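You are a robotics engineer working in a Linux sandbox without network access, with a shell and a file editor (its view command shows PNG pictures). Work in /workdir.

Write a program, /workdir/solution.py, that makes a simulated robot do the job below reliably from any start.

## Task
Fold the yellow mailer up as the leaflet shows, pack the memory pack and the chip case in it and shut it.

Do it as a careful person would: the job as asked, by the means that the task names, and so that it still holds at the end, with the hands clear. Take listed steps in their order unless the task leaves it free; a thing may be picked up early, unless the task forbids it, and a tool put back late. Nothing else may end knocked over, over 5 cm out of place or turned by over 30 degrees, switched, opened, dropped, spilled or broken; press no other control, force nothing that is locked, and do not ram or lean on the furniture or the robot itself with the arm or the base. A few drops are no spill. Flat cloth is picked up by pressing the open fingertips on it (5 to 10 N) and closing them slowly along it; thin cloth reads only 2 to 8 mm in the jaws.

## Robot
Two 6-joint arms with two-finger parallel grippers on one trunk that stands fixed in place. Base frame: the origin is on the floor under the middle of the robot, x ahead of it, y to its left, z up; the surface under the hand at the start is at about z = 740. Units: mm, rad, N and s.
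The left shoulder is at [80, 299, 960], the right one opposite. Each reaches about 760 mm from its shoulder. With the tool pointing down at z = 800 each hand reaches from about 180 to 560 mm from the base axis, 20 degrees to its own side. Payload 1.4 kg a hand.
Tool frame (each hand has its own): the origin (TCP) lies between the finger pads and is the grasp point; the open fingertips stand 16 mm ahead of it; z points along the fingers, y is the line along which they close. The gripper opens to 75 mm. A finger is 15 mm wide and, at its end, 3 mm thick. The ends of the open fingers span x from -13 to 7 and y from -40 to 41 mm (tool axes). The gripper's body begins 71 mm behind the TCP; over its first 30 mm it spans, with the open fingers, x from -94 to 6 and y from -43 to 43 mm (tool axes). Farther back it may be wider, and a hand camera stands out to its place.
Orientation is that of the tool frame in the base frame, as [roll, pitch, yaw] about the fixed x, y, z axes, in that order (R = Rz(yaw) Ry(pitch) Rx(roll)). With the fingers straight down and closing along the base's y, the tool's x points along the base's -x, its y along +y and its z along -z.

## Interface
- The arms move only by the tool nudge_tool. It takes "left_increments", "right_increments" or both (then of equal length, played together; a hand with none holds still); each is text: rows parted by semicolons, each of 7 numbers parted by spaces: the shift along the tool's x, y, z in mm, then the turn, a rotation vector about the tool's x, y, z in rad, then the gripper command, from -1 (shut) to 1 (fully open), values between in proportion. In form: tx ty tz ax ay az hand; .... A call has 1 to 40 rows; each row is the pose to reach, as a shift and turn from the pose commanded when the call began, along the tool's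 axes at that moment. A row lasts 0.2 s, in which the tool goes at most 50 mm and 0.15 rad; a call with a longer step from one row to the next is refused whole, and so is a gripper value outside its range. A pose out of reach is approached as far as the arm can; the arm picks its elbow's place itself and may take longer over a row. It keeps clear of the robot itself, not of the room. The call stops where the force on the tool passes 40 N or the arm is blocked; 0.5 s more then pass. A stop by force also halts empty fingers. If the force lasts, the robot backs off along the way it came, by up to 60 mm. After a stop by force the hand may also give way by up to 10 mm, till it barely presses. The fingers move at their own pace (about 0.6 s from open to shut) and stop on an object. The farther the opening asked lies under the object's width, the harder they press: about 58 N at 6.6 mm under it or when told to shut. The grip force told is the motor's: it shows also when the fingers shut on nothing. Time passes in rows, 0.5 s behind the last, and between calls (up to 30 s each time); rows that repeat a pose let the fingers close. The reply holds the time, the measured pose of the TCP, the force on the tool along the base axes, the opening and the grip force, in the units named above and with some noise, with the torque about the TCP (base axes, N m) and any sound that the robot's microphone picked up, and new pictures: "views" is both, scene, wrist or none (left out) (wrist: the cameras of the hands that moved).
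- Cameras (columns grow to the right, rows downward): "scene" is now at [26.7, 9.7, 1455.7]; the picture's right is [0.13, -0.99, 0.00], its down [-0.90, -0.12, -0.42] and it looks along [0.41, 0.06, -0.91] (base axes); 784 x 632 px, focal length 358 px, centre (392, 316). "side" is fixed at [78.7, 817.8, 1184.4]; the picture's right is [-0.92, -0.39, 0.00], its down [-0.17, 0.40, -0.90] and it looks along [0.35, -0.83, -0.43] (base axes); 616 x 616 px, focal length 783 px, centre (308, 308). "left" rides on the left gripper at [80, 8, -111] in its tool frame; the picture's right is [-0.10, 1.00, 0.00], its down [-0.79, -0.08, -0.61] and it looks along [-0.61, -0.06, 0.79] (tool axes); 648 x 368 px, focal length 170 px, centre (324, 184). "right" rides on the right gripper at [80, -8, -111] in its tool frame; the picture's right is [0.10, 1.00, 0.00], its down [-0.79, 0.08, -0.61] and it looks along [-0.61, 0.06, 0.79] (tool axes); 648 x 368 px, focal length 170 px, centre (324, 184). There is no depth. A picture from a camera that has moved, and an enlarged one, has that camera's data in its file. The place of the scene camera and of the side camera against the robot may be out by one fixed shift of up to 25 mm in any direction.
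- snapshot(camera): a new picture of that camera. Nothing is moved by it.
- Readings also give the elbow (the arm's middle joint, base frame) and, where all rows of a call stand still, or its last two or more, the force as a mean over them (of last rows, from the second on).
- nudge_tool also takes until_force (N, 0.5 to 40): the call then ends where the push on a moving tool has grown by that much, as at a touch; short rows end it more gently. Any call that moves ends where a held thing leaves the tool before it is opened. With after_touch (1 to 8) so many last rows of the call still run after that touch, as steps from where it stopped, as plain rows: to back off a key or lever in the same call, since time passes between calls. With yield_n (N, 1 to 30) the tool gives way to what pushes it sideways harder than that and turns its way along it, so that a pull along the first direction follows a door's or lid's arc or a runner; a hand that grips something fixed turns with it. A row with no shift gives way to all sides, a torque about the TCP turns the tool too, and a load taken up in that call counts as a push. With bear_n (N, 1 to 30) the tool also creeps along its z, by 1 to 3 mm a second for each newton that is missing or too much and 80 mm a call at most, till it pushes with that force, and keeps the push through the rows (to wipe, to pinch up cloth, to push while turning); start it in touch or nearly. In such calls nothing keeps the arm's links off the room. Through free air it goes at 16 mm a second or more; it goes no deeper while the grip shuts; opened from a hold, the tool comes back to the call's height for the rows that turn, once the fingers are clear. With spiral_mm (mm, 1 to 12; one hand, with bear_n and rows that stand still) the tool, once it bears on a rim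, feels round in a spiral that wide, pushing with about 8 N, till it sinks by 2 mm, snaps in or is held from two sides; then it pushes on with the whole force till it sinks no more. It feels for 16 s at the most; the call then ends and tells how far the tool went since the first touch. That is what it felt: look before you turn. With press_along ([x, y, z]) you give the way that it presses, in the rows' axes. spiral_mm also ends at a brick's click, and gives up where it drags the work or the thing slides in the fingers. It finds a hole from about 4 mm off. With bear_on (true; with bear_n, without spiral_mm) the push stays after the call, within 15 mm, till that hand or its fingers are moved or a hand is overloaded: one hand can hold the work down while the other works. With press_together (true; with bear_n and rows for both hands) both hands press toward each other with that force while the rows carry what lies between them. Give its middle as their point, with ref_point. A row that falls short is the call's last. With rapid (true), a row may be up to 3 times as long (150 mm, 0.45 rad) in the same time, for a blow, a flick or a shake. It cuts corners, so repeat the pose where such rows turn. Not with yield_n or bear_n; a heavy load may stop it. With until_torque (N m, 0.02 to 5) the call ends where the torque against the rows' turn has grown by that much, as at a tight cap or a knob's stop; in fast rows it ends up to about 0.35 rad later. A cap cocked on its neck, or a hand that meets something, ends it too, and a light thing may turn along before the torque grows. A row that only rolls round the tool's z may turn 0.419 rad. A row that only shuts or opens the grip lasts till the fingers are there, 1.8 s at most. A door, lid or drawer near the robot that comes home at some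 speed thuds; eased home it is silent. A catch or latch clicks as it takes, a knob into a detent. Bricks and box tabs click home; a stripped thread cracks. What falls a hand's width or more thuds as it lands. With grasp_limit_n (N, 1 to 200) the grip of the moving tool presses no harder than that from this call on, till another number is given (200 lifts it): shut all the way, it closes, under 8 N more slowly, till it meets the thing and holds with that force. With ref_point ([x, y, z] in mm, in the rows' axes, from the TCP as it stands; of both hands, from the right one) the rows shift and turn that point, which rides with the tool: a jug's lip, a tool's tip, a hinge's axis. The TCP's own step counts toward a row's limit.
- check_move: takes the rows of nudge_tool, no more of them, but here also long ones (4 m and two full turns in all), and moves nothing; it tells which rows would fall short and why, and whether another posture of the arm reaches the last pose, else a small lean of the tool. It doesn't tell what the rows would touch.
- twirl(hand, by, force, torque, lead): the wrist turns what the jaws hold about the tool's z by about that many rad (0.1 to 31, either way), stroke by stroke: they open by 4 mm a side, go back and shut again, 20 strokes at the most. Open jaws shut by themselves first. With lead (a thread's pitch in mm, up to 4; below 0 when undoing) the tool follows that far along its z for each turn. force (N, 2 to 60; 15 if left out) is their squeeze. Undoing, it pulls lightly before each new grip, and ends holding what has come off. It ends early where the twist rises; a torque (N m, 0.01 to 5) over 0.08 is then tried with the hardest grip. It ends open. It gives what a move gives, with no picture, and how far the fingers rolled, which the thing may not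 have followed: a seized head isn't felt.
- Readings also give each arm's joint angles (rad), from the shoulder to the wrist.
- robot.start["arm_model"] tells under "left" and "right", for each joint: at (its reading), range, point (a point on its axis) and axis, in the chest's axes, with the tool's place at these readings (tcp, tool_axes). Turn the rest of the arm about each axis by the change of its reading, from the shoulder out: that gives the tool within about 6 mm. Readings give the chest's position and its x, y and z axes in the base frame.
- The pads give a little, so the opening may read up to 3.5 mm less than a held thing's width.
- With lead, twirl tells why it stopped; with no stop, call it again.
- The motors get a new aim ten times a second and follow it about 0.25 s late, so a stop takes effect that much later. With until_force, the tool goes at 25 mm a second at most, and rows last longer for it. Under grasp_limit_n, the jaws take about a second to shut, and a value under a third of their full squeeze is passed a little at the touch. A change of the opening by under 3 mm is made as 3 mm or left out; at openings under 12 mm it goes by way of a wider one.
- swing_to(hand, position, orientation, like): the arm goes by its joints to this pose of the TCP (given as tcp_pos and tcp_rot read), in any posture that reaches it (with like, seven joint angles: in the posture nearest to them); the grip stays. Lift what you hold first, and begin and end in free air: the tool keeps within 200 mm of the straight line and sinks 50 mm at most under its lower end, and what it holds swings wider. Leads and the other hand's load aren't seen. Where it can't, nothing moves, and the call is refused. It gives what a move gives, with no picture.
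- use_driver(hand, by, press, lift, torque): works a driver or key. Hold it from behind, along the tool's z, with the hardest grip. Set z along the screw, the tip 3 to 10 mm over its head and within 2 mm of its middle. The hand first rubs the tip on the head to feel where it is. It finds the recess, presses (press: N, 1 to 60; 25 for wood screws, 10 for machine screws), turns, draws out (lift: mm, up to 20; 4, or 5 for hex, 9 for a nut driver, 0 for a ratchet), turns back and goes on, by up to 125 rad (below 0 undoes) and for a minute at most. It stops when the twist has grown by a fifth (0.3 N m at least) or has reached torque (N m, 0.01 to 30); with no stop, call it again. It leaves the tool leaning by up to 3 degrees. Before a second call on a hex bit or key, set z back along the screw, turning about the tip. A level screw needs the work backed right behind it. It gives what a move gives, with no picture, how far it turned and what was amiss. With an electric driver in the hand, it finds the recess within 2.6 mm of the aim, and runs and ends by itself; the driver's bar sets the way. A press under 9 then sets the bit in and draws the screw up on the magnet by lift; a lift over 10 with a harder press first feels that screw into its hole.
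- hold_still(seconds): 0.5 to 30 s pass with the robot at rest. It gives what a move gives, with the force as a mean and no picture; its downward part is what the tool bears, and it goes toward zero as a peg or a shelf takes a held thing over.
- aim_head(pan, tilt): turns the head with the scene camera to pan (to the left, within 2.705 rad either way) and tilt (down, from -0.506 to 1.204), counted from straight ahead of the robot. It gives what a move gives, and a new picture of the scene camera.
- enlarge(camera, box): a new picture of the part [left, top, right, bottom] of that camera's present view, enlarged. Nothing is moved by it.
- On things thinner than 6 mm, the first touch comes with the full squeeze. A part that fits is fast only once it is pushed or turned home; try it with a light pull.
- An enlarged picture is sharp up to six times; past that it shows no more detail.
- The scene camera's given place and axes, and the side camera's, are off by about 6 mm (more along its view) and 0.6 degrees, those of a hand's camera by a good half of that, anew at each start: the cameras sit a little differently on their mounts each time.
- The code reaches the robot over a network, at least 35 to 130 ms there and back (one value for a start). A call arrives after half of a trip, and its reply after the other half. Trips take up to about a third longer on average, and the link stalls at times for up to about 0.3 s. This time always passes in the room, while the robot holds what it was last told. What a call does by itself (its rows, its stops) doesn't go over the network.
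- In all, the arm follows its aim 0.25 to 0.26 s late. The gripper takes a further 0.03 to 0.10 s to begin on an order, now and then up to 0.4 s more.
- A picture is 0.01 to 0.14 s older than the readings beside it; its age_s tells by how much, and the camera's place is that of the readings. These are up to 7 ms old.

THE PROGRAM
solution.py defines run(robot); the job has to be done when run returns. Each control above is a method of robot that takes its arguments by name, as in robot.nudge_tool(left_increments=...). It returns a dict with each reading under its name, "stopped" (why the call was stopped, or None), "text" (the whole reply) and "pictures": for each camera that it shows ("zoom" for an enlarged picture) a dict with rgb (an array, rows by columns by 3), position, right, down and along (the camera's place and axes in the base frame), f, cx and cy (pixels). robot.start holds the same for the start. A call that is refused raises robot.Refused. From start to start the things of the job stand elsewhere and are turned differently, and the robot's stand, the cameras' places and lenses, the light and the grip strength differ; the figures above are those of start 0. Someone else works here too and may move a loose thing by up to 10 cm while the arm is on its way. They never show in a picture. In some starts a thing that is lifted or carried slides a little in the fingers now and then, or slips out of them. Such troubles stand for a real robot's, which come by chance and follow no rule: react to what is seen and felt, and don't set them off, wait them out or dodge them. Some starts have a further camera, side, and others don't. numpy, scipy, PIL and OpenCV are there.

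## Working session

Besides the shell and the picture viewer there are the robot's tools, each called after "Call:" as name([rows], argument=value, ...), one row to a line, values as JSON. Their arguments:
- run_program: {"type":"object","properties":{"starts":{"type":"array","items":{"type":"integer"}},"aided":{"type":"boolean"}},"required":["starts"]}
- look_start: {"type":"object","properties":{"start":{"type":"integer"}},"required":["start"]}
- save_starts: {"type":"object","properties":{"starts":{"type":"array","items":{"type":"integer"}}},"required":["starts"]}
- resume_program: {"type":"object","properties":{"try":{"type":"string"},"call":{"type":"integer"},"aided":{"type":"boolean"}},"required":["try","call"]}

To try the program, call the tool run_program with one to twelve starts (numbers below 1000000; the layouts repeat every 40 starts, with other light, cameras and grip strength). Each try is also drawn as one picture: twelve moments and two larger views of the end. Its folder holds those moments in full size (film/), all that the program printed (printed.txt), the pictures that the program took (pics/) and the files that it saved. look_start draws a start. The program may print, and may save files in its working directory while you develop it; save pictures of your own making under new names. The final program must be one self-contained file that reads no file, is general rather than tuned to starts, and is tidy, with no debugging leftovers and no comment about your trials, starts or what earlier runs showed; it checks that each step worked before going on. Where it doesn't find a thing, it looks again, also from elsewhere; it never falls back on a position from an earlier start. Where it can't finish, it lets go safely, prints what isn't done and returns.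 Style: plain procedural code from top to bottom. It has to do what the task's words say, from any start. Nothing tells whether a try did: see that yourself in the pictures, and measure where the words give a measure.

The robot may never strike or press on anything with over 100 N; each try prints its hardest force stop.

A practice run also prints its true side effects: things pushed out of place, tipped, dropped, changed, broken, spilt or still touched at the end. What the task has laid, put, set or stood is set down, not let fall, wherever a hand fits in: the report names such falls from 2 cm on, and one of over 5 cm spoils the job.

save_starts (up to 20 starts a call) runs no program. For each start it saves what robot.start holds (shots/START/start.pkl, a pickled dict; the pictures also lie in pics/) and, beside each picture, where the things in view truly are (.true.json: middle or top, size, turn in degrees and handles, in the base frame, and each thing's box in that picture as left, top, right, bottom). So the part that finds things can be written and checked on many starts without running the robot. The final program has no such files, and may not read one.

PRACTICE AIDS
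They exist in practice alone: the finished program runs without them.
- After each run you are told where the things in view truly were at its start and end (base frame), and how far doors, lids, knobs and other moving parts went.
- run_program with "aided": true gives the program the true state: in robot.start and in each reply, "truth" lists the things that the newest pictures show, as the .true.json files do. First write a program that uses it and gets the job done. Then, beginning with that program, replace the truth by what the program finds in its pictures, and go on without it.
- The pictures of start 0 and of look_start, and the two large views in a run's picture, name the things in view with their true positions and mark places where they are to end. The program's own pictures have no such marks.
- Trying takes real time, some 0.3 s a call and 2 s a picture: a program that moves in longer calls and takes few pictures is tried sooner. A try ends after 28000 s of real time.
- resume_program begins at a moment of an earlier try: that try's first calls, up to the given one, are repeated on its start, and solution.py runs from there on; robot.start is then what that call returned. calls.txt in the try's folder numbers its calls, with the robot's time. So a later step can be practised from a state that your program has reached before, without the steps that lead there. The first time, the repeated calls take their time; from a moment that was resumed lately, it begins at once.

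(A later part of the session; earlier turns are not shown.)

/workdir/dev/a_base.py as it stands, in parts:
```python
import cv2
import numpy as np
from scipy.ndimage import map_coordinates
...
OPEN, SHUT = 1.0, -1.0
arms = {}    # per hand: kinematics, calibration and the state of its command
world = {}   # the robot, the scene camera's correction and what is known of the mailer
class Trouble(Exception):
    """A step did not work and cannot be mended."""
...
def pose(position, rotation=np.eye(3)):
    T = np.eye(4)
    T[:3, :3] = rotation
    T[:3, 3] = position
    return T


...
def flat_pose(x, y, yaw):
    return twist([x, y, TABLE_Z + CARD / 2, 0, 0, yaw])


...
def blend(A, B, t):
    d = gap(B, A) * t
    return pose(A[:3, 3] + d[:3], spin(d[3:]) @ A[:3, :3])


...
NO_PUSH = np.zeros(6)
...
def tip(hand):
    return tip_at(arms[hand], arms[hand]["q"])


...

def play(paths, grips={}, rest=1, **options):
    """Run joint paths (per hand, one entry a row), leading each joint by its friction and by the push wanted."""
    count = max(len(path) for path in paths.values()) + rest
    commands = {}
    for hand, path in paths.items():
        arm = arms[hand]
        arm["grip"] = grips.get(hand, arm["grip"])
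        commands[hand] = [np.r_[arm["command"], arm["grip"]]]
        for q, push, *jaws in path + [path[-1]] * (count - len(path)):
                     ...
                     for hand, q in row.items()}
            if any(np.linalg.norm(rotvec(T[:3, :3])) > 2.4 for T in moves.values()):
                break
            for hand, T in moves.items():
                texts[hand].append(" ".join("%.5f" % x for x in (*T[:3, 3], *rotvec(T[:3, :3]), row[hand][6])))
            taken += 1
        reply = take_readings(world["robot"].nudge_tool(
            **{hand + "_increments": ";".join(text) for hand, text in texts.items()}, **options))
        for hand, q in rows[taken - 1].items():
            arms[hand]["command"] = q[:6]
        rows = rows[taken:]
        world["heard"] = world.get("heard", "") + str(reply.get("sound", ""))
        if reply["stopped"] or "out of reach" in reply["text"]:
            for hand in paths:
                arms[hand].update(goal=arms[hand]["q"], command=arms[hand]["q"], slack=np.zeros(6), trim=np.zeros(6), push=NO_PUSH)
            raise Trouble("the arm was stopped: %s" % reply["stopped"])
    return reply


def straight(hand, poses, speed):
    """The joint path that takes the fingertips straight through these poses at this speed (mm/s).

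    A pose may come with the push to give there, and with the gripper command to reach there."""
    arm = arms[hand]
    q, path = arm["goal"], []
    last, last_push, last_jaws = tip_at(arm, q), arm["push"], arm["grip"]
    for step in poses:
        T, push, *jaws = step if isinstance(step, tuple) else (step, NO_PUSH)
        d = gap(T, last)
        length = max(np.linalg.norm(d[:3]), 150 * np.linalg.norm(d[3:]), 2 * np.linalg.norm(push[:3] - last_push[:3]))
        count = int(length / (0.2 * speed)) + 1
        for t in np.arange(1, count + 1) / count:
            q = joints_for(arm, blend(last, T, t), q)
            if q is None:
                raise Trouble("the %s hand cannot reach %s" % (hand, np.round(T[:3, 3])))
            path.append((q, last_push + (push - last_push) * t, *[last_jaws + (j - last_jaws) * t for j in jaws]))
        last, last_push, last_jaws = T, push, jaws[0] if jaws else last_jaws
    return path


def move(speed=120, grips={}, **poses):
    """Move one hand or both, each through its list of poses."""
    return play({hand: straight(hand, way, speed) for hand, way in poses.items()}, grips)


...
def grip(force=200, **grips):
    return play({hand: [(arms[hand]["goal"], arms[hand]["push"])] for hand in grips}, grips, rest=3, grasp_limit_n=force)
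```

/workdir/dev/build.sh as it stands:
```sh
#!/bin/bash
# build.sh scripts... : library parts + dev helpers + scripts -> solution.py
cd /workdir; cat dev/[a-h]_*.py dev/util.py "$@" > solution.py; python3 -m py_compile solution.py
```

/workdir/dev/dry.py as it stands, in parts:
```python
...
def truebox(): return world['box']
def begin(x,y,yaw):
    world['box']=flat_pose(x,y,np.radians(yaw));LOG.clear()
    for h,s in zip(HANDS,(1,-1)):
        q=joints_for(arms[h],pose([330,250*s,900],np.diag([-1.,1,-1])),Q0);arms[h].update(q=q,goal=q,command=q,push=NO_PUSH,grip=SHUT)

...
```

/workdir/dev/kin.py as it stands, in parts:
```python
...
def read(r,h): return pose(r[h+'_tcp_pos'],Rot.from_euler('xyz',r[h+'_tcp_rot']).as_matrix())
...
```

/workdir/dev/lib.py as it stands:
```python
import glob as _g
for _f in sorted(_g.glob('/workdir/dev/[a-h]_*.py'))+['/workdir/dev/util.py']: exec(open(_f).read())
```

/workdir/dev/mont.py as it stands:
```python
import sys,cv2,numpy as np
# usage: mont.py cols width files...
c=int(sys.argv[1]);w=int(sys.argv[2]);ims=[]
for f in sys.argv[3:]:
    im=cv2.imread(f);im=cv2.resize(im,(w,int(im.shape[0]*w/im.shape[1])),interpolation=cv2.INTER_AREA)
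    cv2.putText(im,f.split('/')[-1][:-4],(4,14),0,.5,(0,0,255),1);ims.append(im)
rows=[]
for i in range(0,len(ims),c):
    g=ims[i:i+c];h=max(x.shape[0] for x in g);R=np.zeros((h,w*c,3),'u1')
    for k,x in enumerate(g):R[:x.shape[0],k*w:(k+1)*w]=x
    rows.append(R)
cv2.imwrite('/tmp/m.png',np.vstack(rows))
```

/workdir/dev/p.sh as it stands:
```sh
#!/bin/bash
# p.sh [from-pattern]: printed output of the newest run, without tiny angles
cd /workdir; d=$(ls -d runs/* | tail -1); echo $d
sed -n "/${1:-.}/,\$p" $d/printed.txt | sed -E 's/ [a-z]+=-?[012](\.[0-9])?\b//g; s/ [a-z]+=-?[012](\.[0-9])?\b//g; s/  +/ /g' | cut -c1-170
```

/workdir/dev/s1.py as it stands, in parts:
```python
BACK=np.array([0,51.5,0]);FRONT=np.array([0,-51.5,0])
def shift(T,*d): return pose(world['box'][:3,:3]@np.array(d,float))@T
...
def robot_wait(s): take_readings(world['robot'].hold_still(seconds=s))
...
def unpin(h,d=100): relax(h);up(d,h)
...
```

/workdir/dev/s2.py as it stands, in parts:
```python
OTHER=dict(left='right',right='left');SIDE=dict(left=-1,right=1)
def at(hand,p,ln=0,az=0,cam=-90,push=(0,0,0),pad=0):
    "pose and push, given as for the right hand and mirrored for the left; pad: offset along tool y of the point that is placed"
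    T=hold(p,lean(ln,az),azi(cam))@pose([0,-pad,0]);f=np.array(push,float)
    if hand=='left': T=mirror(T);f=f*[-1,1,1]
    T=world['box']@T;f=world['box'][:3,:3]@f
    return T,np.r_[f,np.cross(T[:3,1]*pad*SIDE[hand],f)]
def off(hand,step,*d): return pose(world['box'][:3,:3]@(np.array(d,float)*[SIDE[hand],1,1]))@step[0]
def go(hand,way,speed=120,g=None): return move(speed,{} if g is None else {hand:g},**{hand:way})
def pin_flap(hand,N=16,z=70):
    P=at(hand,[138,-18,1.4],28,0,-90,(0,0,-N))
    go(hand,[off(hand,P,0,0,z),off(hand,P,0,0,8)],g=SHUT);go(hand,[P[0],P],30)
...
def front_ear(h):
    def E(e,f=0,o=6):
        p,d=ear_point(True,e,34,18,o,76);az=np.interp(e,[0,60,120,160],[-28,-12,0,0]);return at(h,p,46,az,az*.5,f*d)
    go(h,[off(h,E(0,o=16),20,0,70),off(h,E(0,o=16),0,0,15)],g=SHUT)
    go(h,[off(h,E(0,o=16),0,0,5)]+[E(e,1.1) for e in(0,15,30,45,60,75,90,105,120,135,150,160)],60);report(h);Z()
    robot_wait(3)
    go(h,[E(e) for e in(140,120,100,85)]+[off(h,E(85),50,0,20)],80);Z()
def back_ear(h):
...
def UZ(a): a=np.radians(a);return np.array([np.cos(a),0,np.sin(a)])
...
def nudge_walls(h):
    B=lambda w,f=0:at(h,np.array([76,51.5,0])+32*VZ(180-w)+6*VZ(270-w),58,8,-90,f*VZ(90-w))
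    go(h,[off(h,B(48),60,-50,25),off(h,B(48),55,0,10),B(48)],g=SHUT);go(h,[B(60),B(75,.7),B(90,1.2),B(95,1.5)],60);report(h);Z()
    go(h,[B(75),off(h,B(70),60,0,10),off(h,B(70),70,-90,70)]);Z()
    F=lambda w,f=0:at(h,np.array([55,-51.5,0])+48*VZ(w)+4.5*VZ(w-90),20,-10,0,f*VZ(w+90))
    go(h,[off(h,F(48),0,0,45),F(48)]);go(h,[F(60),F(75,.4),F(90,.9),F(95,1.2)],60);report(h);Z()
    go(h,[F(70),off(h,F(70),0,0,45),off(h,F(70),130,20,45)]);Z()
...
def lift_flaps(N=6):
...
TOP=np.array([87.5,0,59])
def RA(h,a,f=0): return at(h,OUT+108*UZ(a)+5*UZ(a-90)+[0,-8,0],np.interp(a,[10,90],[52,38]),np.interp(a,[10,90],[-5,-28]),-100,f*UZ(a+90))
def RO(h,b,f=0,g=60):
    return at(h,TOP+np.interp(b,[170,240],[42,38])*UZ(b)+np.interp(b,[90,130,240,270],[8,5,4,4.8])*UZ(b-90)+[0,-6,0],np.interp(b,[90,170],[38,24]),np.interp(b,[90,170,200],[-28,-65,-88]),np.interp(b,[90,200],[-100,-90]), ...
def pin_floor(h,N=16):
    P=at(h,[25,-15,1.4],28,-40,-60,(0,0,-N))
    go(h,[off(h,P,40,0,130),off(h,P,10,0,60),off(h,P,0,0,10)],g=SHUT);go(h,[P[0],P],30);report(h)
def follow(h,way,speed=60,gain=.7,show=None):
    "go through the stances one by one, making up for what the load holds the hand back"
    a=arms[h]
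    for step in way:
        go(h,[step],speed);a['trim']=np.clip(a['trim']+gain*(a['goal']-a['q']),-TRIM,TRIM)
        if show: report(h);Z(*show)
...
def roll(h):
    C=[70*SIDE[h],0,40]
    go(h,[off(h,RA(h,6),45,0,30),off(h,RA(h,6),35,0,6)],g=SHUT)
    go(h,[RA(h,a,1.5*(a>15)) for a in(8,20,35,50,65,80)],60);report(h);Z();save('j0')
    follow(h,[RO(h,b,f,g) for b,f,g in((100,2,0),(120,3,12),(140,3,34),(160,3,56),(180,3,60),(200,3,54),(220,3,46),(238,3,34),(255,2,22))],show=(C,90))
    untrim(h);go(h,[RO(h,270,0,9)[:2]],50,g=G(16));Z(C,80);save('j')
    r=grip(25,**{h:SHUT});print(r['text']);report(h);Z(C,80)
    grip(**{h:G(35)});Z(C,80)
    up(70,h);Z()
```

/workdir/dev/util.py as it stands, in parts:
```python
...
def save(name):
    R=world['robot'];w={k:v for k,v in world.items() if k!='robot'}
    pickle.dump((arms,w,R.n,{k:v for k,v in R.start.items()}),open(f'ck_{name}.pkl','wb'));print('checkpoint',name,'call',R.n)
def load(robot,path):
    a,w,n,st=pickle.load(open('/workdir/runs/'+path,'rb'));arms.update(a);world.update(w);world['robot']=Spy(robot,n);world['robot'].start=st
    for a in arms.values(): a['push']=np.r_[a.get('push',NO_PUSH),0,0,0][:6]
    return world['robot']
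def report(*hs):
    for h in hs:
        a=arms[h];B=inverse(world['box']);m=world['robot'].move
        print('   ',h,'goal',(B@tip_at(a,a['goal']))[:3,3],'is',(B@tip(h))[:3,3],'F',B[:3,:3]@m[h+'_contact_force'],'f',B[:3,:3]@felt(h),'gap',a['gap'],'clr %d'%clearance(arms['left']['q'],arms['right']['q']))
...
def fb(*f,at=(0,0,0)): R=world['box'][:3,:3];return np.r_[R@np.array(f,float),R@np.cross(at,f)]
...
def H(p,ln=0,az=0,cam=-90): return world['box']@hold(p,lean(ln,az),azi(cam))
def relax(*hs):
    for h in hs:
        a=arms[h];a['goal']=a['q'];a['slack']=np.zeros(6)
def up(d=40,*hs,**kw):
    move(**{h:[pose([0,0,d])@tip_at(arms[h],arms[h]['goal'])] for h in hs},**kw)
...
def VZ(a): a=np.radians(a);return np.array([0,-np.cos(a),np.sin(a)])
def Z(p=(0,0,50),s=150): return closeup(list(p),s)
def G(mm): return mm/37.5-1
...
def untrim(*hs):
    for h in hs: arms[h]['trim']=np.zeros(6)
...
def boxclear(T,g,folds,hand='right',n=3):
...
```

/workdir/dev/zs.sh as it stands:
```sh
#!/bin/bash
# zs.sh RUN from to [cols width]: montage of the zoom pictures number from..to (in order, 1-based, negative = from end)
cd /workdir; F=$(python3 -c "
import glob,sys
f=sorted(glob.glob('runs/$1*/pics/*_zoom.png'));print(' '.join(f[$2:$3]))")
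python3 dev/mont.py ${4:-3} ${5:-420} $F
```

View /tmp/m.png

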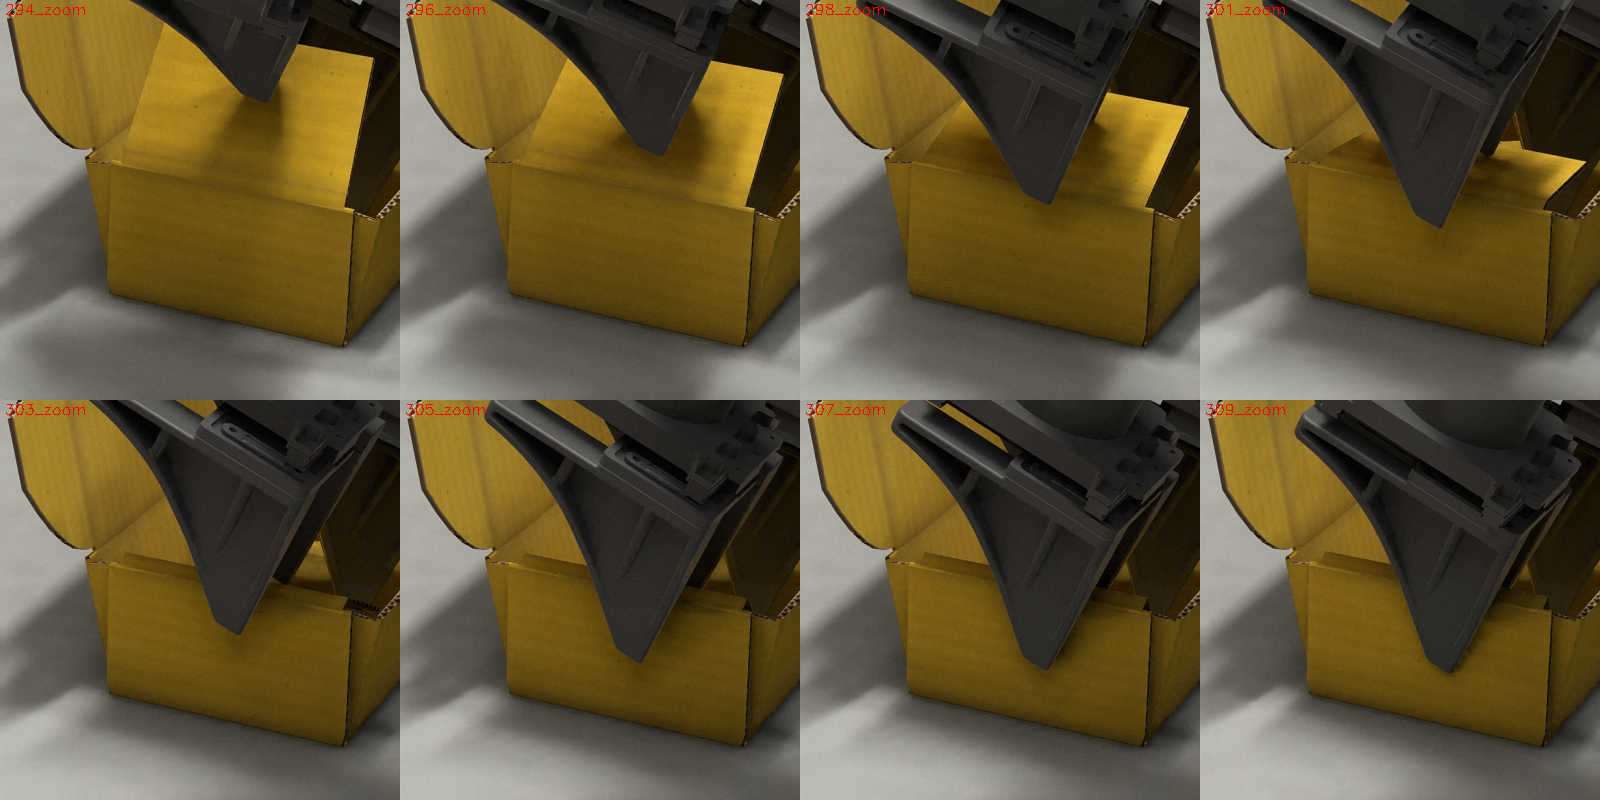

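```bash
cd /workdir; python3 - <<'E'
s=open('dev/a_base.py').read()
old=s[s.index("        for hand, q in rows[taken - 1].items():"):s.index("def straight(")]
new='''        for hand, q in rows[taken - 1].items():
            arms[hand]["command"] = q[:6]
        world["heard"] = world.get("heard", "") + str(reply.get("sound", ""))
        if reply["stopped"] or "out of reach" in reply["text"]:
            for hand in paths:
                arms[hand]["command"] = arms[hand]["q"]
            lost = re.search(r"row (\\d+).*held thing left", reply["text"])
            if lost and not carrying:
                taken = int(lost[1]) - (int(lost[1]) == len(rows) > 1)
            else:
                for hand in paths:
                    arms[hand].update(goal=arms[hand]["q"], slack=np.zeros(6), trim=np.zeros(6), push=NO_PUSH)
                raise Trouble("the arm was stopped: %s" % reply["stopped"])
        rows = rows[taken:]
    return reply


'''
s=s.replace(old,new).replace("def play(paths, grips={}, rest=1, **options)","def play(paths, grips={}, rest=1, carrying=False, **options)").replace("import cv2\n","import re\n\nimport cv2\n")
open('dev/a_base.py','w').write(s)
s=open('dev/s2.py').read()
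s=s[:s.index("    untrim(h);go(h,[RO(h,270")]+'''    untrim(h);save('j')
def seat(h):
    C=[70*SIDE[h],0,40]
    S=lambda f:at(h,[87.4,-6,20],22,-90,-90,(0,0,-f))
    go(h,[S(0)],50);r=grip(20,**{h:SHUT});print(r['text']);report(h);Z(C,80)
    for f in(5,10,15,20,25): go(h,[S(f)],30);report(h);Z(C,80)
    relax(h);go(h,[tip(h)],g=G(35));Z(C,80)
    up(70,h);Z()
'''
open('dev/s2.py','w').write(s)
E
cat > dev/x2.py <<'E'
def run(robot):
    robot=load(robot,'058_start3/ck_j0.pkl');h='left'
    follow(h,[RO(h,b,f,g) for b,f,g in((100,2,0),(120,3,12),(140,3,34),(160,3,56),(180,3,60),(200,3,54),(220,3,46),(238,3,34),(255,2,22))]);untrim(h);Z();save('j')
    seat(h);save('k')
E
dev/build.sh dev/s1.py dev/s2.py dev/x2.py
```

```text
(no output)
```

Call:
resume_program(try="058_start3", call=237, aided=true)

```text
start 3: the program crashed; ended at 435 s after 24 calls; force stops 1, the hardest at 40 N; side effects: mailer is still touched; mailer left inner is still touched; picture: runs/059_start3/film.png
truly, at the start (base frame, mm): yellow mailer middle [456.0, -36.0, 741.0], turned -83.0 degrees; memory pack middle [476.0, 263.0, 748.0], turned 97.0 degrees; yellow mailer inside top [460.0, -35.0, 743.0], turned -83.0 degrees; chip case middle [499.0, -374.0, 748.0], turned 36.0 degrees; yellow mailer left inner wall middle [434.0, 148.0, 741.0], turned to -0.0 degrees (shut 90.0, open 0.0); yellow mailer right inner wall middle [479.0, -220.0, 741.0], turned to -0.0 degrees (shut 90.0, open 0.0)
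truly, at the end (base frame, mm): yellow mailer middle [389.0, 11.0, 741.0], turned -84.0 degrees; memory pack middle [472.0, 275.0, 748.0], turned 95.0 degrees; yellow mailer inside top [393.0, 11.0, 743.0], turned -84.0 degrees; chip case middle [499.0, -374.0, 748.0], turned 36.0 degrees; yellow mailer left front ear middle [346.0, 95.0, 773.0], turned to 89.9 degrees (shut 90.0, open 0.0); yellow mailer left outer wall middle [380.0, 101.0, 771.0], turned to 90.4 degrees (shut 90.0, open 0.0); yellow mailer left inner wall middle [381.0, 92.0, 776.0], turned to 120.2 degrees (shut 90.0, open 0.0); yellow mailer left wall top middle [380.0, 98.0, 803.0], turned to 53.0 degrees (shut 90.0, open 0.0); yellow mailer front wall middle [332.0, 5.0, 770.0], turned to 79.1 degrees (shut 90.0, open 0.0); yellow mailer right front ear middle [363.0, -80.0, 773.0], turned to 89.5 degrees (shut 90.0, open 0.0); yellow mailer left back ear middle [415.0, 101.0, 773.0], turned to 89.9 degrees (shut 90.0, open 0.0); yellow mailer right back ear middle [432.0, -72.0, 773.0], turned to 91.2 degrees (shut 90.0, open 0.0); yellow mailer back wall middle [446.0, 17.0, 771.0], turned to 78.7 degrees (shut 90.0, open 0.0); yellow mailer right outer wall middle [401.0, -109.0, 744.0], turned to 5.6 degrees (shut 90.0, open 0.0); yellow mailer right wall top middle [404.0, -141.0, 748.0], turned to 8.4 degrees (shut 90.0, open 0.0); yellow mailer lid middle [461.0, 18.0, 848.0], turned to 0.5 degrees (shut 90.0, open 0.0)
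truly, parts that move: yellow mailer left inner wall turns from 90 (shut) to 0 (open) degrees: -0 at the start, -0 to 121.7 on the way, 120.2 at the end; yellow mailer right inner wall turns from 90 (shut) to 0 (open) degrees: -0 at the start, -0 to 1.1 on the way, 1.1 at the end; yellow mailer left wall top turns from 90 (shut) to 0 (open) degrees: 9.7 at the start, 9.7 to 73.2 on the way, 53 at the end; yellow mailer right wall top turns from 90 (shut) to 0 (open) degrees: 8.4 at the start, 8.4 to 8.4 on the way, 8.4 at the end; yellow mailer left outer wall turns from 90 (shut) to 0 (open) degrees: 5.4 at the start, 5.4 to 91.6 on the way, 90.4 at the end; yellow mailer right outer wall turns from 90 (shut) to 0 (open) degrees: 5.6 at the start, 5.6 to 5.6 on the way, 5.6 at the end; yellow mailer left front ear turns from 90 (shut) to 0 (open) degrees: 88.8 at the start, 88.7 to 97.1 on the way, 89.9 at the end; yellow mailer left back ear turns from 90 (shut) to 0 (open) degrees: 88.7 at the start, 88.7 to 96.5 on the way, 89.9 at the end
=0.3 low=90 lwt=58 rbe=91.3 rfe=89.5 row=5.6 rwt=8.4
    left goal [-87.4  -6.   20. ] is [-89.1  -6.3  24. ] F [-4.1 -3.3  9.6] f [ 0.6  1.  -8.8] gap 8.4 clr 42
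  Z252 bw=77.4 fw=78.9 lbe=89.9 lfe=89.8 liw=121.7 llw=0.3 low=90.4 lwt=57.7 rbe=91.3 rfe=89.5 row=5.6 rwt=8.4
    left goal [-87.4  -6.   20. ] is [-89.8  -6.4  23.7] F [-2.1 -3.4 14.4] f [  0.7   0.9 -13.6] gap 8.4 clr 43
  Z254 bw=77.7 fw=78.9 lbe=89.9 lfe=89.8 liw=121.7 llw=0.3 low=90.4 lwt=57.7 rbe=91.3 rfe=89.5 row=5.6 rwt=8.4
    left goal [-87.4  -6.   20. ] is [-90.4  -6.8  23.4] F [-3.  -4.8 20.3] f [  0.7   0.9 -18.6] gap 8.4 clr 42
  Z256 bw=78 fw=79 lbe=89.9 lfe=89.9 liw=121.6 llw=0.3 low=90.4 lwt=57.8 rbe=91.3 rfe=89.5 row=5.6 rwt=8.4
    left goal [-87.4  -6.   20. ] is [-92.1  -7.7  21.9] F [-2.9 -3.4 24.6] f [  0.8   0.8 -23. ] gap 8.4 clr 42
  Z258 bw=78.3 fw=79 lbe=89.9 lfe=89.9 liw=121.3 llw=0.3 low=90.4 lwt=58.1 rbe=91.3 rfe=89.5 row=5.6 rwt=8.4
    left goal [-87.4  -6.   20. ] is [-95.5 -11.4  17.8] F [-2.4 -2.7 28.1] f [  0.4   0.2 -26.2] gap 8.4 clr 43
  Z260 bw=78.6 fw=79.1 lbe=89.9 lfe=89.9 liw=121.1 llw=0.3 low=90.4 lwt=58.4 rbe=91.2 rfe=89.5 row=5.6 rwt=8.4
   call 261 ['stops so far: 1, the hardest at 40 N', 'stopped in row 2 (left hand): the force on the tool passed its limit at 40 N (the readings are from after the stop); the commanded pose is now the measured one']
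Traceback (most recent call last):
  File "solution.py", line 777, in run
    seat(h);save('k')
    ~~~~^^^
  File "solution.py", line 772, in seat
    relax(h);go(h,[tip(h)],g=G(35));Z(C,80)
             ~~^^^^^^^^^^^^^^^^^^^^
  File "solution.py", line 695, in go
    def go(hand,way,speed=120,g=None): return move(speed,{} if g is None else {hand:g},**{hand:way})
                                              ~~~~^^^^^^^^^^^^^^^^^^^^^^^^^^^^^^^^^^^^^^^^^^^^^^^^^^
  File "solution.py", line 241, in move
    return play({hand: straight(hand, way, speed) for hand, way in poses.items()}, grips)
  File "solution.py", line 213, in play
    raise Trouble("the arm was stopped: %s" % reply["stopped"])
<run_path>.Trouble: the arm was stopped: stopped in row 2 (left hand): the force on the tool passed its limit at 40 N (the readings are from after the stop); the commanded pose is now the measured one
```

```bash
cd /workdir; dev/p.sh | head -24 | sed -E 's/ (r[a-z]+)=[0-9.]+//g' | grep -v '^right_\|^left_'; dev/zs.sh 059 -2 100 2 616
```

```text
runs/059_start3
 Z247 bw=76.4 fw=78.7 lbe=89.2 lfe=89.2 liw=100.8 low=89 lwt=61
checkpoint j call 247
clock: 427.6
left joints allow a turn about the tool's z of: [1.222, -1.396]
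chest position: [-0.4, -0.1, 960.1]
```

View /tmp/m.png

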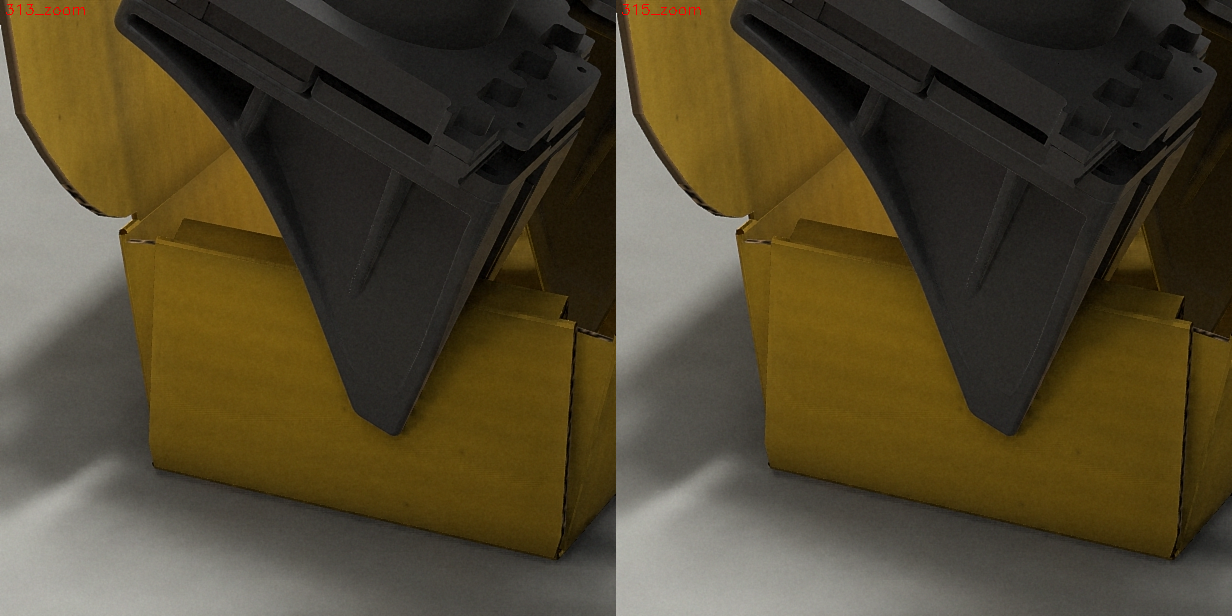

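```bash
cd /workdir
cat > dev/x2.py <<'E'
def run(robot):
    robot=load(robot,'058_start3/ck_j0.pkl');h='left';C=[-70,0,40]
    follow(h,[RO(h,b,f,0) for b,f in((100,2),(120,3),(140,3),(160,3))]);untrim(h);Z(C,80)
    P=lambda u,z,f:at(h,[u,-6,z],15,-70,-90,(0,0,-f))
    go(h,[P(60,76,1),P(72,70,1),P(80,66,2)],40);report(h);Z(C,80)
    for f in(5,10,15,20,25): go(h,[P(80,61,f)],30);report(h);Z(C,80)
    go(h,[P(80,66,0)],30);Z(C,80)
E
dev/build.sh dev/s1.py dev/s2.py dev/x2.py
```

```text
(no output)
```

Call:
resume_program(try="058_start3", call=237, aided=true)

```text
start 3: the program ran to its end; ended at 431 s after 19 calls; force stops 0; side effects: mailer is still touched; mailer left inner is still touched; picture: runs/060_start3/film.png
truly, at the start (base frame, mm): yellow mailer middle [456.0, -36.0, 741.0], turned -83.0 degrees; memory pack middle [476.0, 263.0, 748.0], turned 97.0 degrees; yellow mailer inside top [460.0, -35.0, 743.0], turned -83.0 degrees; chip case middle [499.0, -374.0, 748.0], turned 36.0 degrees; yellow mailer left inner wall middle [434.0, 148.0, 741.0], turned to -0.0 degrees (shut 90.0, open 0.0); yellow mailer right inner wall middle [479.0, -220.0, 741.0], turned to -0.0 degrees (shut 90.0, open 0.0)
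truly, at the end (base frame, mm): yellow mailer middle [389.0, 11.0, 741.0], turned -84.0 degrees; memory pack middle [472.0, 275.0, 748.0], turned 95.0 degrees; yellow mailer inside top [393.0, 11.0, 743.0], turned -84.0 degrees; chip case middle [499.0, -374.0, 748.0], turned 36.0 degrees; yellow mailer left inner wall middle [382.0, 85.0, 809.0], turned to 17.4 degrees (shut 90.0, open 0.0); yellow mailer left wall top middle [379.0, 115.0, 800.0], turned to 75.1 degrees (shut 90.0, open 0.0); yellow mailer front wall middle [332.0, 5.0, 770.0], turned to 79.0 degrees (shut 90.0, open 0.0); yellow mailer right front ear middle [363.0, -80.0, 773.0], turned to 89.5 degrees (shut 90.0, open 0.0); yellow mailer left front ear middle [346.0, 95.0, 773.0], turned to 89.0 degrees (shut 90.0, open 0.0); yellow mailer left outer wall middle [379.0, 110.0, 770.0], turned to 73.4 degrees (shut 90.0, open 0.0); yellow mailer left back ear middle [416.0, 102.0, 774.0], turned to 88.9 degrees (shut 90.0, open 0.0); yellow mailer right back ear middle [433.0, -72.0, 774.0], turned to 91.3 degrees (shut 90.0, open 0.0); yellow mailer back wall middle [447.0, 17.0, 770.0], turned to 76.8 degrees (shut 90.0, open 0.0); yellow mailer left lid wing middle [456.0, 119.0, 847.0], turned to -0.4 degrees (shut 90.0, open 0.0); yellow mailer right outer wall middle [401.0, -109.0, 744.0], turned to 5.6 degrees (shut 90.0, open 0.0); yellow mailer lid middle [466.0, 19.0, 847.0], turned to -1.5 degrees (shut 90.0, open 0.0)
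truly, parts that move: yellow mailer left inner wall turns from 90 (shut) to 0 (open) degrees: -0 at the start, -0 to 27 on the way, 17.4 at the end; yellow mailer right inner wall turns from 90 (shut) to 0 (open) degrees: -0 at the start, -0 to -0 on the way, -0 at the end; yellow mailer front wall turns from 90 (shut) to 0 (open) degrees: 79.1 at the start, 78.9 to 79.1 on the way, 79 at the end; yellow mailer right front ear turns from 90 (shut) to 0 (open) degrees: 89.5 at the start, 89.5 to 89.5 on the way, 89.5 at the end; yellow mailer left wall top turns from 90 (shut) to 0 (open) degrees: 17.7 at the start, 17.3 to 87 on the way, 75.1 at the end; yellow mailer right back ear turns from 90 (shut) to 0 (open) degrees: 91.3 at the start, 91.3 to 91.3 on the way, 91.3 at the end; yellow mailer back wall turns from 90 (shut) to 0 (open) degrees: 76.1 at the start, 76 to 82.6 on the way, 76.8 at the end; yellow mailer right outer wall turns from 90 (shut) to 0 (open) degrees: 5.6 at the start, 5.6 to 5.6 on the way, 5.6 at the end
  Z242 bw=76 fw=78.9 lbe=96 lfe=93.9 liw=12.6 llw=0.3 low=90.9 lwt=59.3 lid=0.6 rbe=91.3 rfe=89.5 row=5.6
    left goal [-80.  -6.  66.] is [-77.7  -2.2  68.4] F [4.8 5.9 1. ] f [-0.4 -0.5 -1.7] gap 0.0 clr 56
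  Z244 bw=76 fw=78.9 lbe=88.9 lfe=89 liw=9.7 llw=0.3 low=73.3 lwt=83.2 lid=0.6 rbe=91.3 rfe=89.5 row=5.6
    left goal [-80.  -6.  61.] is [-77.6  -2.3  64.4] F [ 0.3 -0.7 10.2] f [ 0.1 -0.1 -7.7] gap 0.0 clr 54
  Z246 bw=76 fw=78.9 lbe=92.3 lfe=88.9 liw=11.7 llw=0.3 low=73.5 lwt=87 lid=0.6 rbe=91.3 rfe=89.5 row=5.6
    left goal [-80.  -6.  61.] is [-75.2  -2.2  63.1] F [ 0.6  0.2 13.5] f [ -0.4  -0.1 -11.8] gap 0.0 clr 53
  Z248 bw=76.3 fw=78.9 lbe=101 lfe=90 liw=12.9 llw=0.3 low=76.8 lwt=85.7 lid=0.5 rbe=91.3 rfe=89.5 row=5.6
    left goal [-80.  -6.  61.] is [-72.5  -2.2  61.3] F [ 2.   1.1 17.6] f [ -1.   -0.3 -15.6] gap 0.0 clr 51
  Z250 bw=77.1 fw=78.9 lbe=110.2 lfe=98.2 liw=15.8 llw=0.3 low=80.2 lwt=83.4 lid=0.5 rbe=91.3 rfe=89.5 row=5.6
    left goal [-80.  -6.  61.] is [-68.5  -3.6  57.6] F [ 2.1 -0.2 19.7] f [ -1.9  -0.5 -18.6] gap 0.0 clr 48
  Z252 bw=80.1 fw=79 lbe=126.6 lfe=89 liw=23.7 llw=0.3 low=86.2 lwt=77 lid=0.5 rbe=91.3 rfe=89.5 row=5.6
    left goal [-80.  -6.  61.] is [-67.4  -4.6  54.9] F [ 2.8  0.9 23.1] f [ -2.2  -0.7 -22.1] gap 0.0 clr 46
  Z254 bw=82.6 fw=79 lbe=136 lfe=93 liw=27 low=89.1 lwt=74.3 lid=-2.4 rbe=91.3 rfe=89.5 row=5.6
  Z256 bw=76.8 fw=79 lbe=88.9 lfe=89 liw=17.4 llw=-0.4 low=73.4 lwt=75.1 lid=-1.5 rbe=91.3 rfe=89.5 row=5.6
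```

```bash
cd /workdir
cat > dev/x2.py <<'E'
def run(robot):
    robot=load(robot,'050_start3/ck_a.pkl')
    F=lambda w,f=0,s=50:(H(np.array([55,-51.5,0])+s*VZ(w)+4.5*VZ(w-90),20,-10,0),fb(*(f*VZ(w+90))))
    move(right=[shift(F(35)[0],0,0,45)],grips=dict(right=SHUT));move(right=[F(35)])
    move(60,right=[F(55),F(75,1),F(90,2),F(105,3),F(120,3.5)])
    def cyc(w,f,t):
        move(60,right=[F(120,3),F(w,f)]);report('right');Z();robot_wait(t);Z();move(60,right=[F(x) for x in(120,100,80,70)]);Z()
    cyc(135,4,4);cyc(135,4,4);cyc(135,4,25);cyc(140,6,4);cyc(145,9,4);cyc(150,13,4)
E
dev/build.sh dev/s1.py dev/s2.py dev/x2.py
```

```text
(no output)
```

Call:
resume_program(try="050_start3", call=117, aided=true)

```text
start 3: the program ran to its end; ended at 267 s after 39 calls; force stops 0; side effects: mailer is still touched; picture: runs/061_start3/film.png
truly, at the start (base frame, mm): yellow mailer middle [456.0, -36.0, 741.0], turned -83.0 degrees; memory pack middle [476.0, 263.0, 748.0], turned 97.0 degrees; yellow mailer inside top [460.0, -35.0, 743.0], turned -83.0 degrees; chip case middle [499.0, -374.0, 748.0], turned 36.0 degrees; yellow mailer left inner wall middle [434.0, 148.0, 741.0], turned to -0.0 degrees (shut 90.0, open 0.0); yellow mailer right inner wall middle [479.0, -220.0, 741.0], turned to -0.0 degrees (shut 90.0, open 0.0)
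truly, at the end (base frame, mm): yellow mailer middle [378.0, 2.0, 741.0], turned -89.0 degrees; memory pack middle [472.0, 275.0, 748.0], turned 95.0 degrees; yellow mailer inside top [382.0, 2.0, 743.0], turned -89.0 degrees; chip case middle [499.0, -374.0, 748.0], turned 36.0 degrees; yellow mailer right front ear middle [323.0, -108.0, 769.0], turned to -13.4 degrees (shut 90.0, open 0.0); yellow mailer left outer wall middle [376.0, 122.0, 742.0], turned to 0.2 degrees (shut 90.0, open 0.0); yellow mailer front wall middle [326.0, 1.0, 771.0], turned to 87.6 degrees (shut 90.0, open 0.0); yellow mailer left back ear middle [449.0, 113.0, 760.0], turned to 0.2 degrees (shut 90.0, open 0.0); yellow mailer back wall middle [453.0, 3.0, 761.0], turned to 40.4 degrees (shut 90.0, open 0.0); yellow mailer left front ear middle [318.0, 110.0, 769.0], turned to -13.4 degrees (shut 90.0, open 0.0); yellow mailer left wall top middle [376.0, 155.0, 742.0], turned to 0.5 degrees (shut 90.0, open 0.0); yellow mailer right outer wall middle [381.0, -119.0, 742.0], turned to 0.0 degrees (shut 90.0, open 0.0); yellow mailer left inner wall middle [375.0, 187.0, 742.0], turned to -0.0 degrees (shut 90.0, open 0.0); yellow mailer right wall top middle [381.0, -151.0, 742.0], turned to 0.8 degrees (shut 90.0, open 0.0); yellow mailer left lid wing middle [511.0, 105.0, 812.0], turned to 0.2 degrees (shut 90.0, open 0.0); yellow mailer lid middle [513.0, 5.0, 812.0], turned to 0.1 degrees (shut 90.0, open 0.0)
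truly, parts that move: yellow mailer left inner wall turns from 90 (shut) to 0 (open) degrees: -0 at the start, -0 to -0 on the way, -0 at the end; yellow mailer right inner wall turns from 90 (shut) to 0 (open) degrees: -0 at the start, -0 to -0 on the way, -0 at the end; yellow mailer right front ear turns from 90 (shut) to 0 (open) degrees: -0 at the start, -31 to 0.2 on the way, -13.4 at the end; yellow mailer right wall top turns from 90 (shut) to 0 (open) degrees: -0 at the start, -0 to 1.2 on the way, 0.8 at the end; yellow mailer right outer wall turns from 90 (shut) to 0 (open) degrees: -0 at the start, -0.1 to 1.6 on the way, 0 at the end; yellow mailer left wall top turns from 90 (shut) to 0 (open) degrees: -0 at the start, -0 to 1.1 on the way, 0.5 at the end; yellow mailer left front ear turns from 90 (shut) to 0 (open) degrees: -0 at the start, -31 to 0.2 on the way, -13.4 at the end; yellow mailer left outer wall turns from 90 (shut) to 0 (open) degrees: -0 at the start, -0.1 to 1.6 on the way, 0.2 at the end
    right goal [ 55.  -19.3  38.5] is [ 57.4 -23.6  35.9] F [ 1.4 -8.4  3.5] f [-0.3  3.3 -3.1] gap 0.0 clr 59
  Z122 bw=40.5 fw=132.9 low=0.3 lwt=0.5 rwt=0.9
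  Z124 bw=40.5 fw=133.3 lwt=0.5 rwt=0.9
  Z126 bw=40.5 fw=76.7 lwt=0.5 rwt=0.9
    right goal [ 55.  -19.3  38.5] is [ 55.1 -22.9  34.4] F [ 2.5 -7.5  2.8] f [ 0.3  3.  -1.7] gap 0.0 clr 57
  Z128 bw=40.5 fw=134.6 lfe=-0.7 lwt=0.5 rfe=-0.6 rwt=0.9
  Z130 bw=40.5 fw=134.7 lfe=-0.8 lwt=0.5 rfe=-0.8 rwt=0.9
  Z132 bw=40.5 fw=79.6 lfe=-0.9 lwt=0.5 rfe=-0.9 rwt=0.9
    right goal [ 55.  -19.3  38.5] is [ 54.7 -21.   35.6] F [ 3.9 -9.8  3.2] f [ 0.3  2.8 -2. ] gap 0.0 clr 57
  Z134 bw=40.5 fw=135 lfe=-1.3 lwt=0.5 rfe=-1.3 rwt=0.9
  Z136 bw=40.4 fw=135.2 lfe=-1.7 lwt=0.5 rfe=-1.7 rwt=0.8
  Z138 bw=40.4 fw=80.4 lfe=-1.4 lwt=0.5 rfe=-1.4 rwt=0.8
    right goal [ 55.  -16.1  35.6] is [ 54.6 -16.9  34.4] F [  4.8 -12.3   6.4] f [-0.1  4.  -4.8] gap 0.0 clr 55
  Z140 bw=40.4 fw=138 lfe=-5.9 lwt=0.5 rfe=-5.9 rwt=0.8
  Z142 bw=40.4 fw=139.1 lfe=-8.9 lwt=0.5 rfe=-8.9 rwt=0.8
  Z144 bw=40.4 fw=82.5 lfe=-0.6 lwt=0.5 rfe=-0.6 rwt=0.8
    right goal [ 55.  -13.1  32.4] is [ 55.3 -15.5  32.3] F [  2.4 -11.9   8. ] f [-0.3  5.7 -8.7] gap 0.0 clr 55
  Z146 bw=40.4 fw=140.8 lfe=-11 lwt=0.5 rfe=-11 rwt=0.8
  Z148 bw=40.4 fw=142.6 lfe=-17 lwt=0.5 rfe=-17 rwt=0.8
  Z150 bw=40.4 fw=84.6 lfe=-4 lwt=0.5 rfe=-4 rwt=0.8
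    right goal [ 55.  -10.4  28.9] is [ 56.4 -13.4  29. ] F [  2.6 -12.7  13.2] f [ -0.4   7.  -12.8] gap 0.0 clr 54
  Z152 bw=40.4 fw=144.8 lfe=-20.9 lwt=0.5 rfe=-20.9 rwt=0.8
  Z154 bw=40.4 fw=147.8 lfe=-31 lwt=0.5 rfe=-31 rwt=0.8
  Z156 bw=40.4 fw=87.6 lfe=-13.4 lwt=0.5 rfe=-13.4 rwt=0.8
```

```bash
cd /workdir
cat > dev/s3.py <<'E'
def lift_walls(h,N=10):
    o=OTHER[h];g=60;U=np.array([24,0,0])
    L=lambda *f:at(o,[-6,94,1.4],28,45,-30,f)
    pad=lambda p,f=(0,0,0):at(h,p,5,-90,0,f,g/2)
    A=lambda a,N,Ft:pad(U+BACK+161.8*VZ(a)+[0,0,-1.4],N*(-VZ(a+4*min(a/15,1))+[-.04,0,0])+Ft*VZ(a+90))
    T=pad([24,-117,-1.4]);L0=L(0,0,0)
    move(grips={o:SHUT,h:G(g)},**{o:[off(o,L0,0,0,40),off(o,L0,0,0,8)],h:[off(h,T,0,0,40),off(h,T,0,0,8)]})
    move(30,**{o:[L0,L(0,0,-16)],h:[T,pad([24,-117,-1.4],(0,0,-3))]})
    move(30,**{h:[A(0,N,-3)],o:[L(0,-4,-16)]})
    go(h,[A(0,N,0),A(5,N,.8),A(10,N,1.6),A(15,N,2.2),A(25,N,2.2),A(35,N-1,2),A(45,N-2,1.8)],70);Z()
    move(70,**{h:[A(35,5,1),A(25,2,0),A(22,0,0),off(h,A(22,0,0),0,-15,0)],o:[L(0,0,-16)]});Z()
    P=lambda a,w,s=38,f=(0,0,0),arm=(0,0,0):at(h,np.array([45,0,0])+BACK+103*VZ(a)+s*VZ(w),90-w,-90,0,f,0,arm)
    go(h,[off(h,P(16,38),0,-25,35),off(h,P(16,38),0,-25,-5),P(16,38)],g=OPEN)
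    grip(**{h:SHUT})
    if arms[h]['gap']<.5: raise Trouble('missed')
    lever=lambda a,w:P(a,w,f=2.1*VZ(a+90))
    go(h,[lever(30,40),lever(45,46),lever(60,54),lever(76,68),lever(92,84)],60);Z();robot_wait(2)
    go(h,[lever(76,72),lever(62,64),P(52,60)],60)
    go(o,[L0,off(o,L0,15,0,25),off(o,L0,110,10,110)])
    bend=lambda a,w:P(a,w,f=(0,0,-2.9),arm=-103*VZ(a)-38*VZ(w))
    go(h,[bend(40,62),bend(28,66),bend(16,74),bend(8,80),bend(1,90)],60);Z()
    go(o,[pose([330,-300*SIDE[o],900],np.diag([-1.,1,-1]))])
    B=world['box'];goal=flat_pose(380,0,-np.pi/2);way=[]
    for t in np.linspace(.25,1,4): world['box']=blend(B,goal,t);way.append(P(1,90))
    go(h,way+[P(0,90,f=(0,0,-1)),P(0,75),P(0,58,f=(0,0,-1))],80);world['box']=truebox()
    pin_flap(o)
    grip(**{h:G(40)});go(h,[P(0,58,80),off(h,P(0,58,80),120,0,30)]);Z()
def overfold_back(h,a0=42):
    W=lambda a,u,r,d,ln=45,az=0,f=0:at(h,np.array([u,51.5,0])+r*VZ(180-a)+d*VZ(270-a),ln,az,-90,f*VZ(90-a))
    go(h,[off(h,W(a0,165,108,26,58,-10),20,-70,50),W(a0,165,108,26,58,-10)],g=SHUT)
    go(h,[W(a0,58,108,22,58,-10)],80)
    go(h,[W(58,56,108,14,56,-5,.7),W(70,54,108,10,52,0,1),W(85,50,110,7,48,10,1.3),W(100,40,110,7,az=12,f=1.5),W(115,40,105,7,az=12,f=1.7),W(130,40,100,6,az=12,f=2)],60);report(h);Z()
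    for f in(4,5.5): go(h,[W(148,40,100,4,az=12,f=f)],40);robot_wait(2);report(h);Z()
    robot_wait(2);Z()
    go(h,[W(a,40,105,7,az=12) for a in(130,115,100)]+[W(84,50,112,10,az=0),W(84,160,112,10,az=-5)],60);Z()
    go(h,[at(h,[170,-60,130],20,0,-20)])
def overfold_front(h):
    F=lambda w,f=0:at(h,np.array([22,-51.5,0])+48*VZ(w)+4.5*VZ(w-90),20,-10,0,f*VZ(w+90))
    go(h,[off(h,F(35),0,0,60),F(35)],g=SHUT)
    go(h,[F(55),F(75,1),F(90,2),F(105,3),F(120,3.5),F(135,4),F(146,10.5)],60);report(h);Z();robot_wait(4);Z()
    go(h,[F(135,2)]+[F(w) for w in(120,100,80,70)],60);up(60,h);Z()
def roll(h):
    C=[70*SIDE[h],0,40]
    go(h,[off(h,RA(h,6),45,0,30),off(h,RA(h,6),35,0,6)],g=SHUT)
    go(h,[RA(h,a,1.5*(a>15)) for a in(8,20,35,50,65,80)],60);report(h);Z();save('j0')
def RO(h,b,rho,f=0,g=60,drag=0):
    return at(h,TOP+rho*UZ(b)+np.interp(b,[90,130,240,270],[8,5,4,4.8])*UZ(b-90)+[0,-6,0],np.interp(b,[90,170],[38,24]),np.interp(b,[90,170,200],[-28,-65,-88]),np.interp(b,[90,200],[-100,-90]),f*UZ(b+90)+[0,0,-drag],g/2)+(G(g),)
E
python3 - <<'E'
s=open('/workdir/dev/s2.py').read()
s=s.replace("push=(0,0,0),pad=0):","push=(0,0,0),pad=0,arm=(0,0,0)):").replace("f=np.array(push,float)","f=np.array(push,float);arm=np.array(arm,float)").replace("f=f*[-1,1,1]","f=f*[-1,1,1];arm=arm*[-1,1,1]").replace("np.cross(T[:3,1]*pad*SIDE[hand],f)","np.cross(T[:3,1]*pad*SIDE[hand]+world['box'][:3,:3]@arm,f)")
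s=s.replace("P=at(hand,[138,-18,1.4],28,0,-90,(0,0,-N))","P=at(hand,[140,-12,1.4],28,0,-90,(0,0,-N))").replace("def pin_flap(hand,N=16","def pin_flap(hand,N=18")
s=s.replace("o,76)","o,80)").replace("o,74)","o,78)")
open('/workdir/dev/s2.py','w').write(s)
E
cat > dev/x2.py <<'E'
def run(robot):
    robot=load(robot,'050_start3/ck_flat.pkl')
    lift_walls('right');save('a');overfold_back('right');world['box']=truebox();save('b');overfold_front('right');world['box']=truebox();save('c')
    front_ear('right');back_ear('right');pin_flap('right',z=25);unpin('left',60);world['box']=truebox();save('e')
    front_ear('left');back_ear('left');nudge_walls('left');unpin('right',60);world['box']=truebox();save('g')
    lift_flaps();world['box']=truebox();up(110,'right');pin_floor('right');roll('left')
E
cat > /tmp/t.py <<'E'
exec(open('/workdir/dev/off.py').read())
for f in('s1','s2','s3','dry'): exec(compile(open('/workdir/dev/%s.py'%f).read(),f,'exec'))
ZS=Z
for x,y,yaw in((397,-9,-47.5),):
    begin(x,y,yaw);lift_walls('right');overfold_back('right');overfold_front('right');print(sum(LOG))
print(boxclear(at('left',[140,-12,1.4],28,0,-90)[0],0,dict(front=146,back=146),'left',5))
E
python3 /tmp/t.py; dev/build.sh dev/s1.py dev/s2.py dev/s3.py dev/x2.py
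```

```text
81.4
lo:0@1 table:1@1 lt:5@1 lfe:9@16 li:10@8
```

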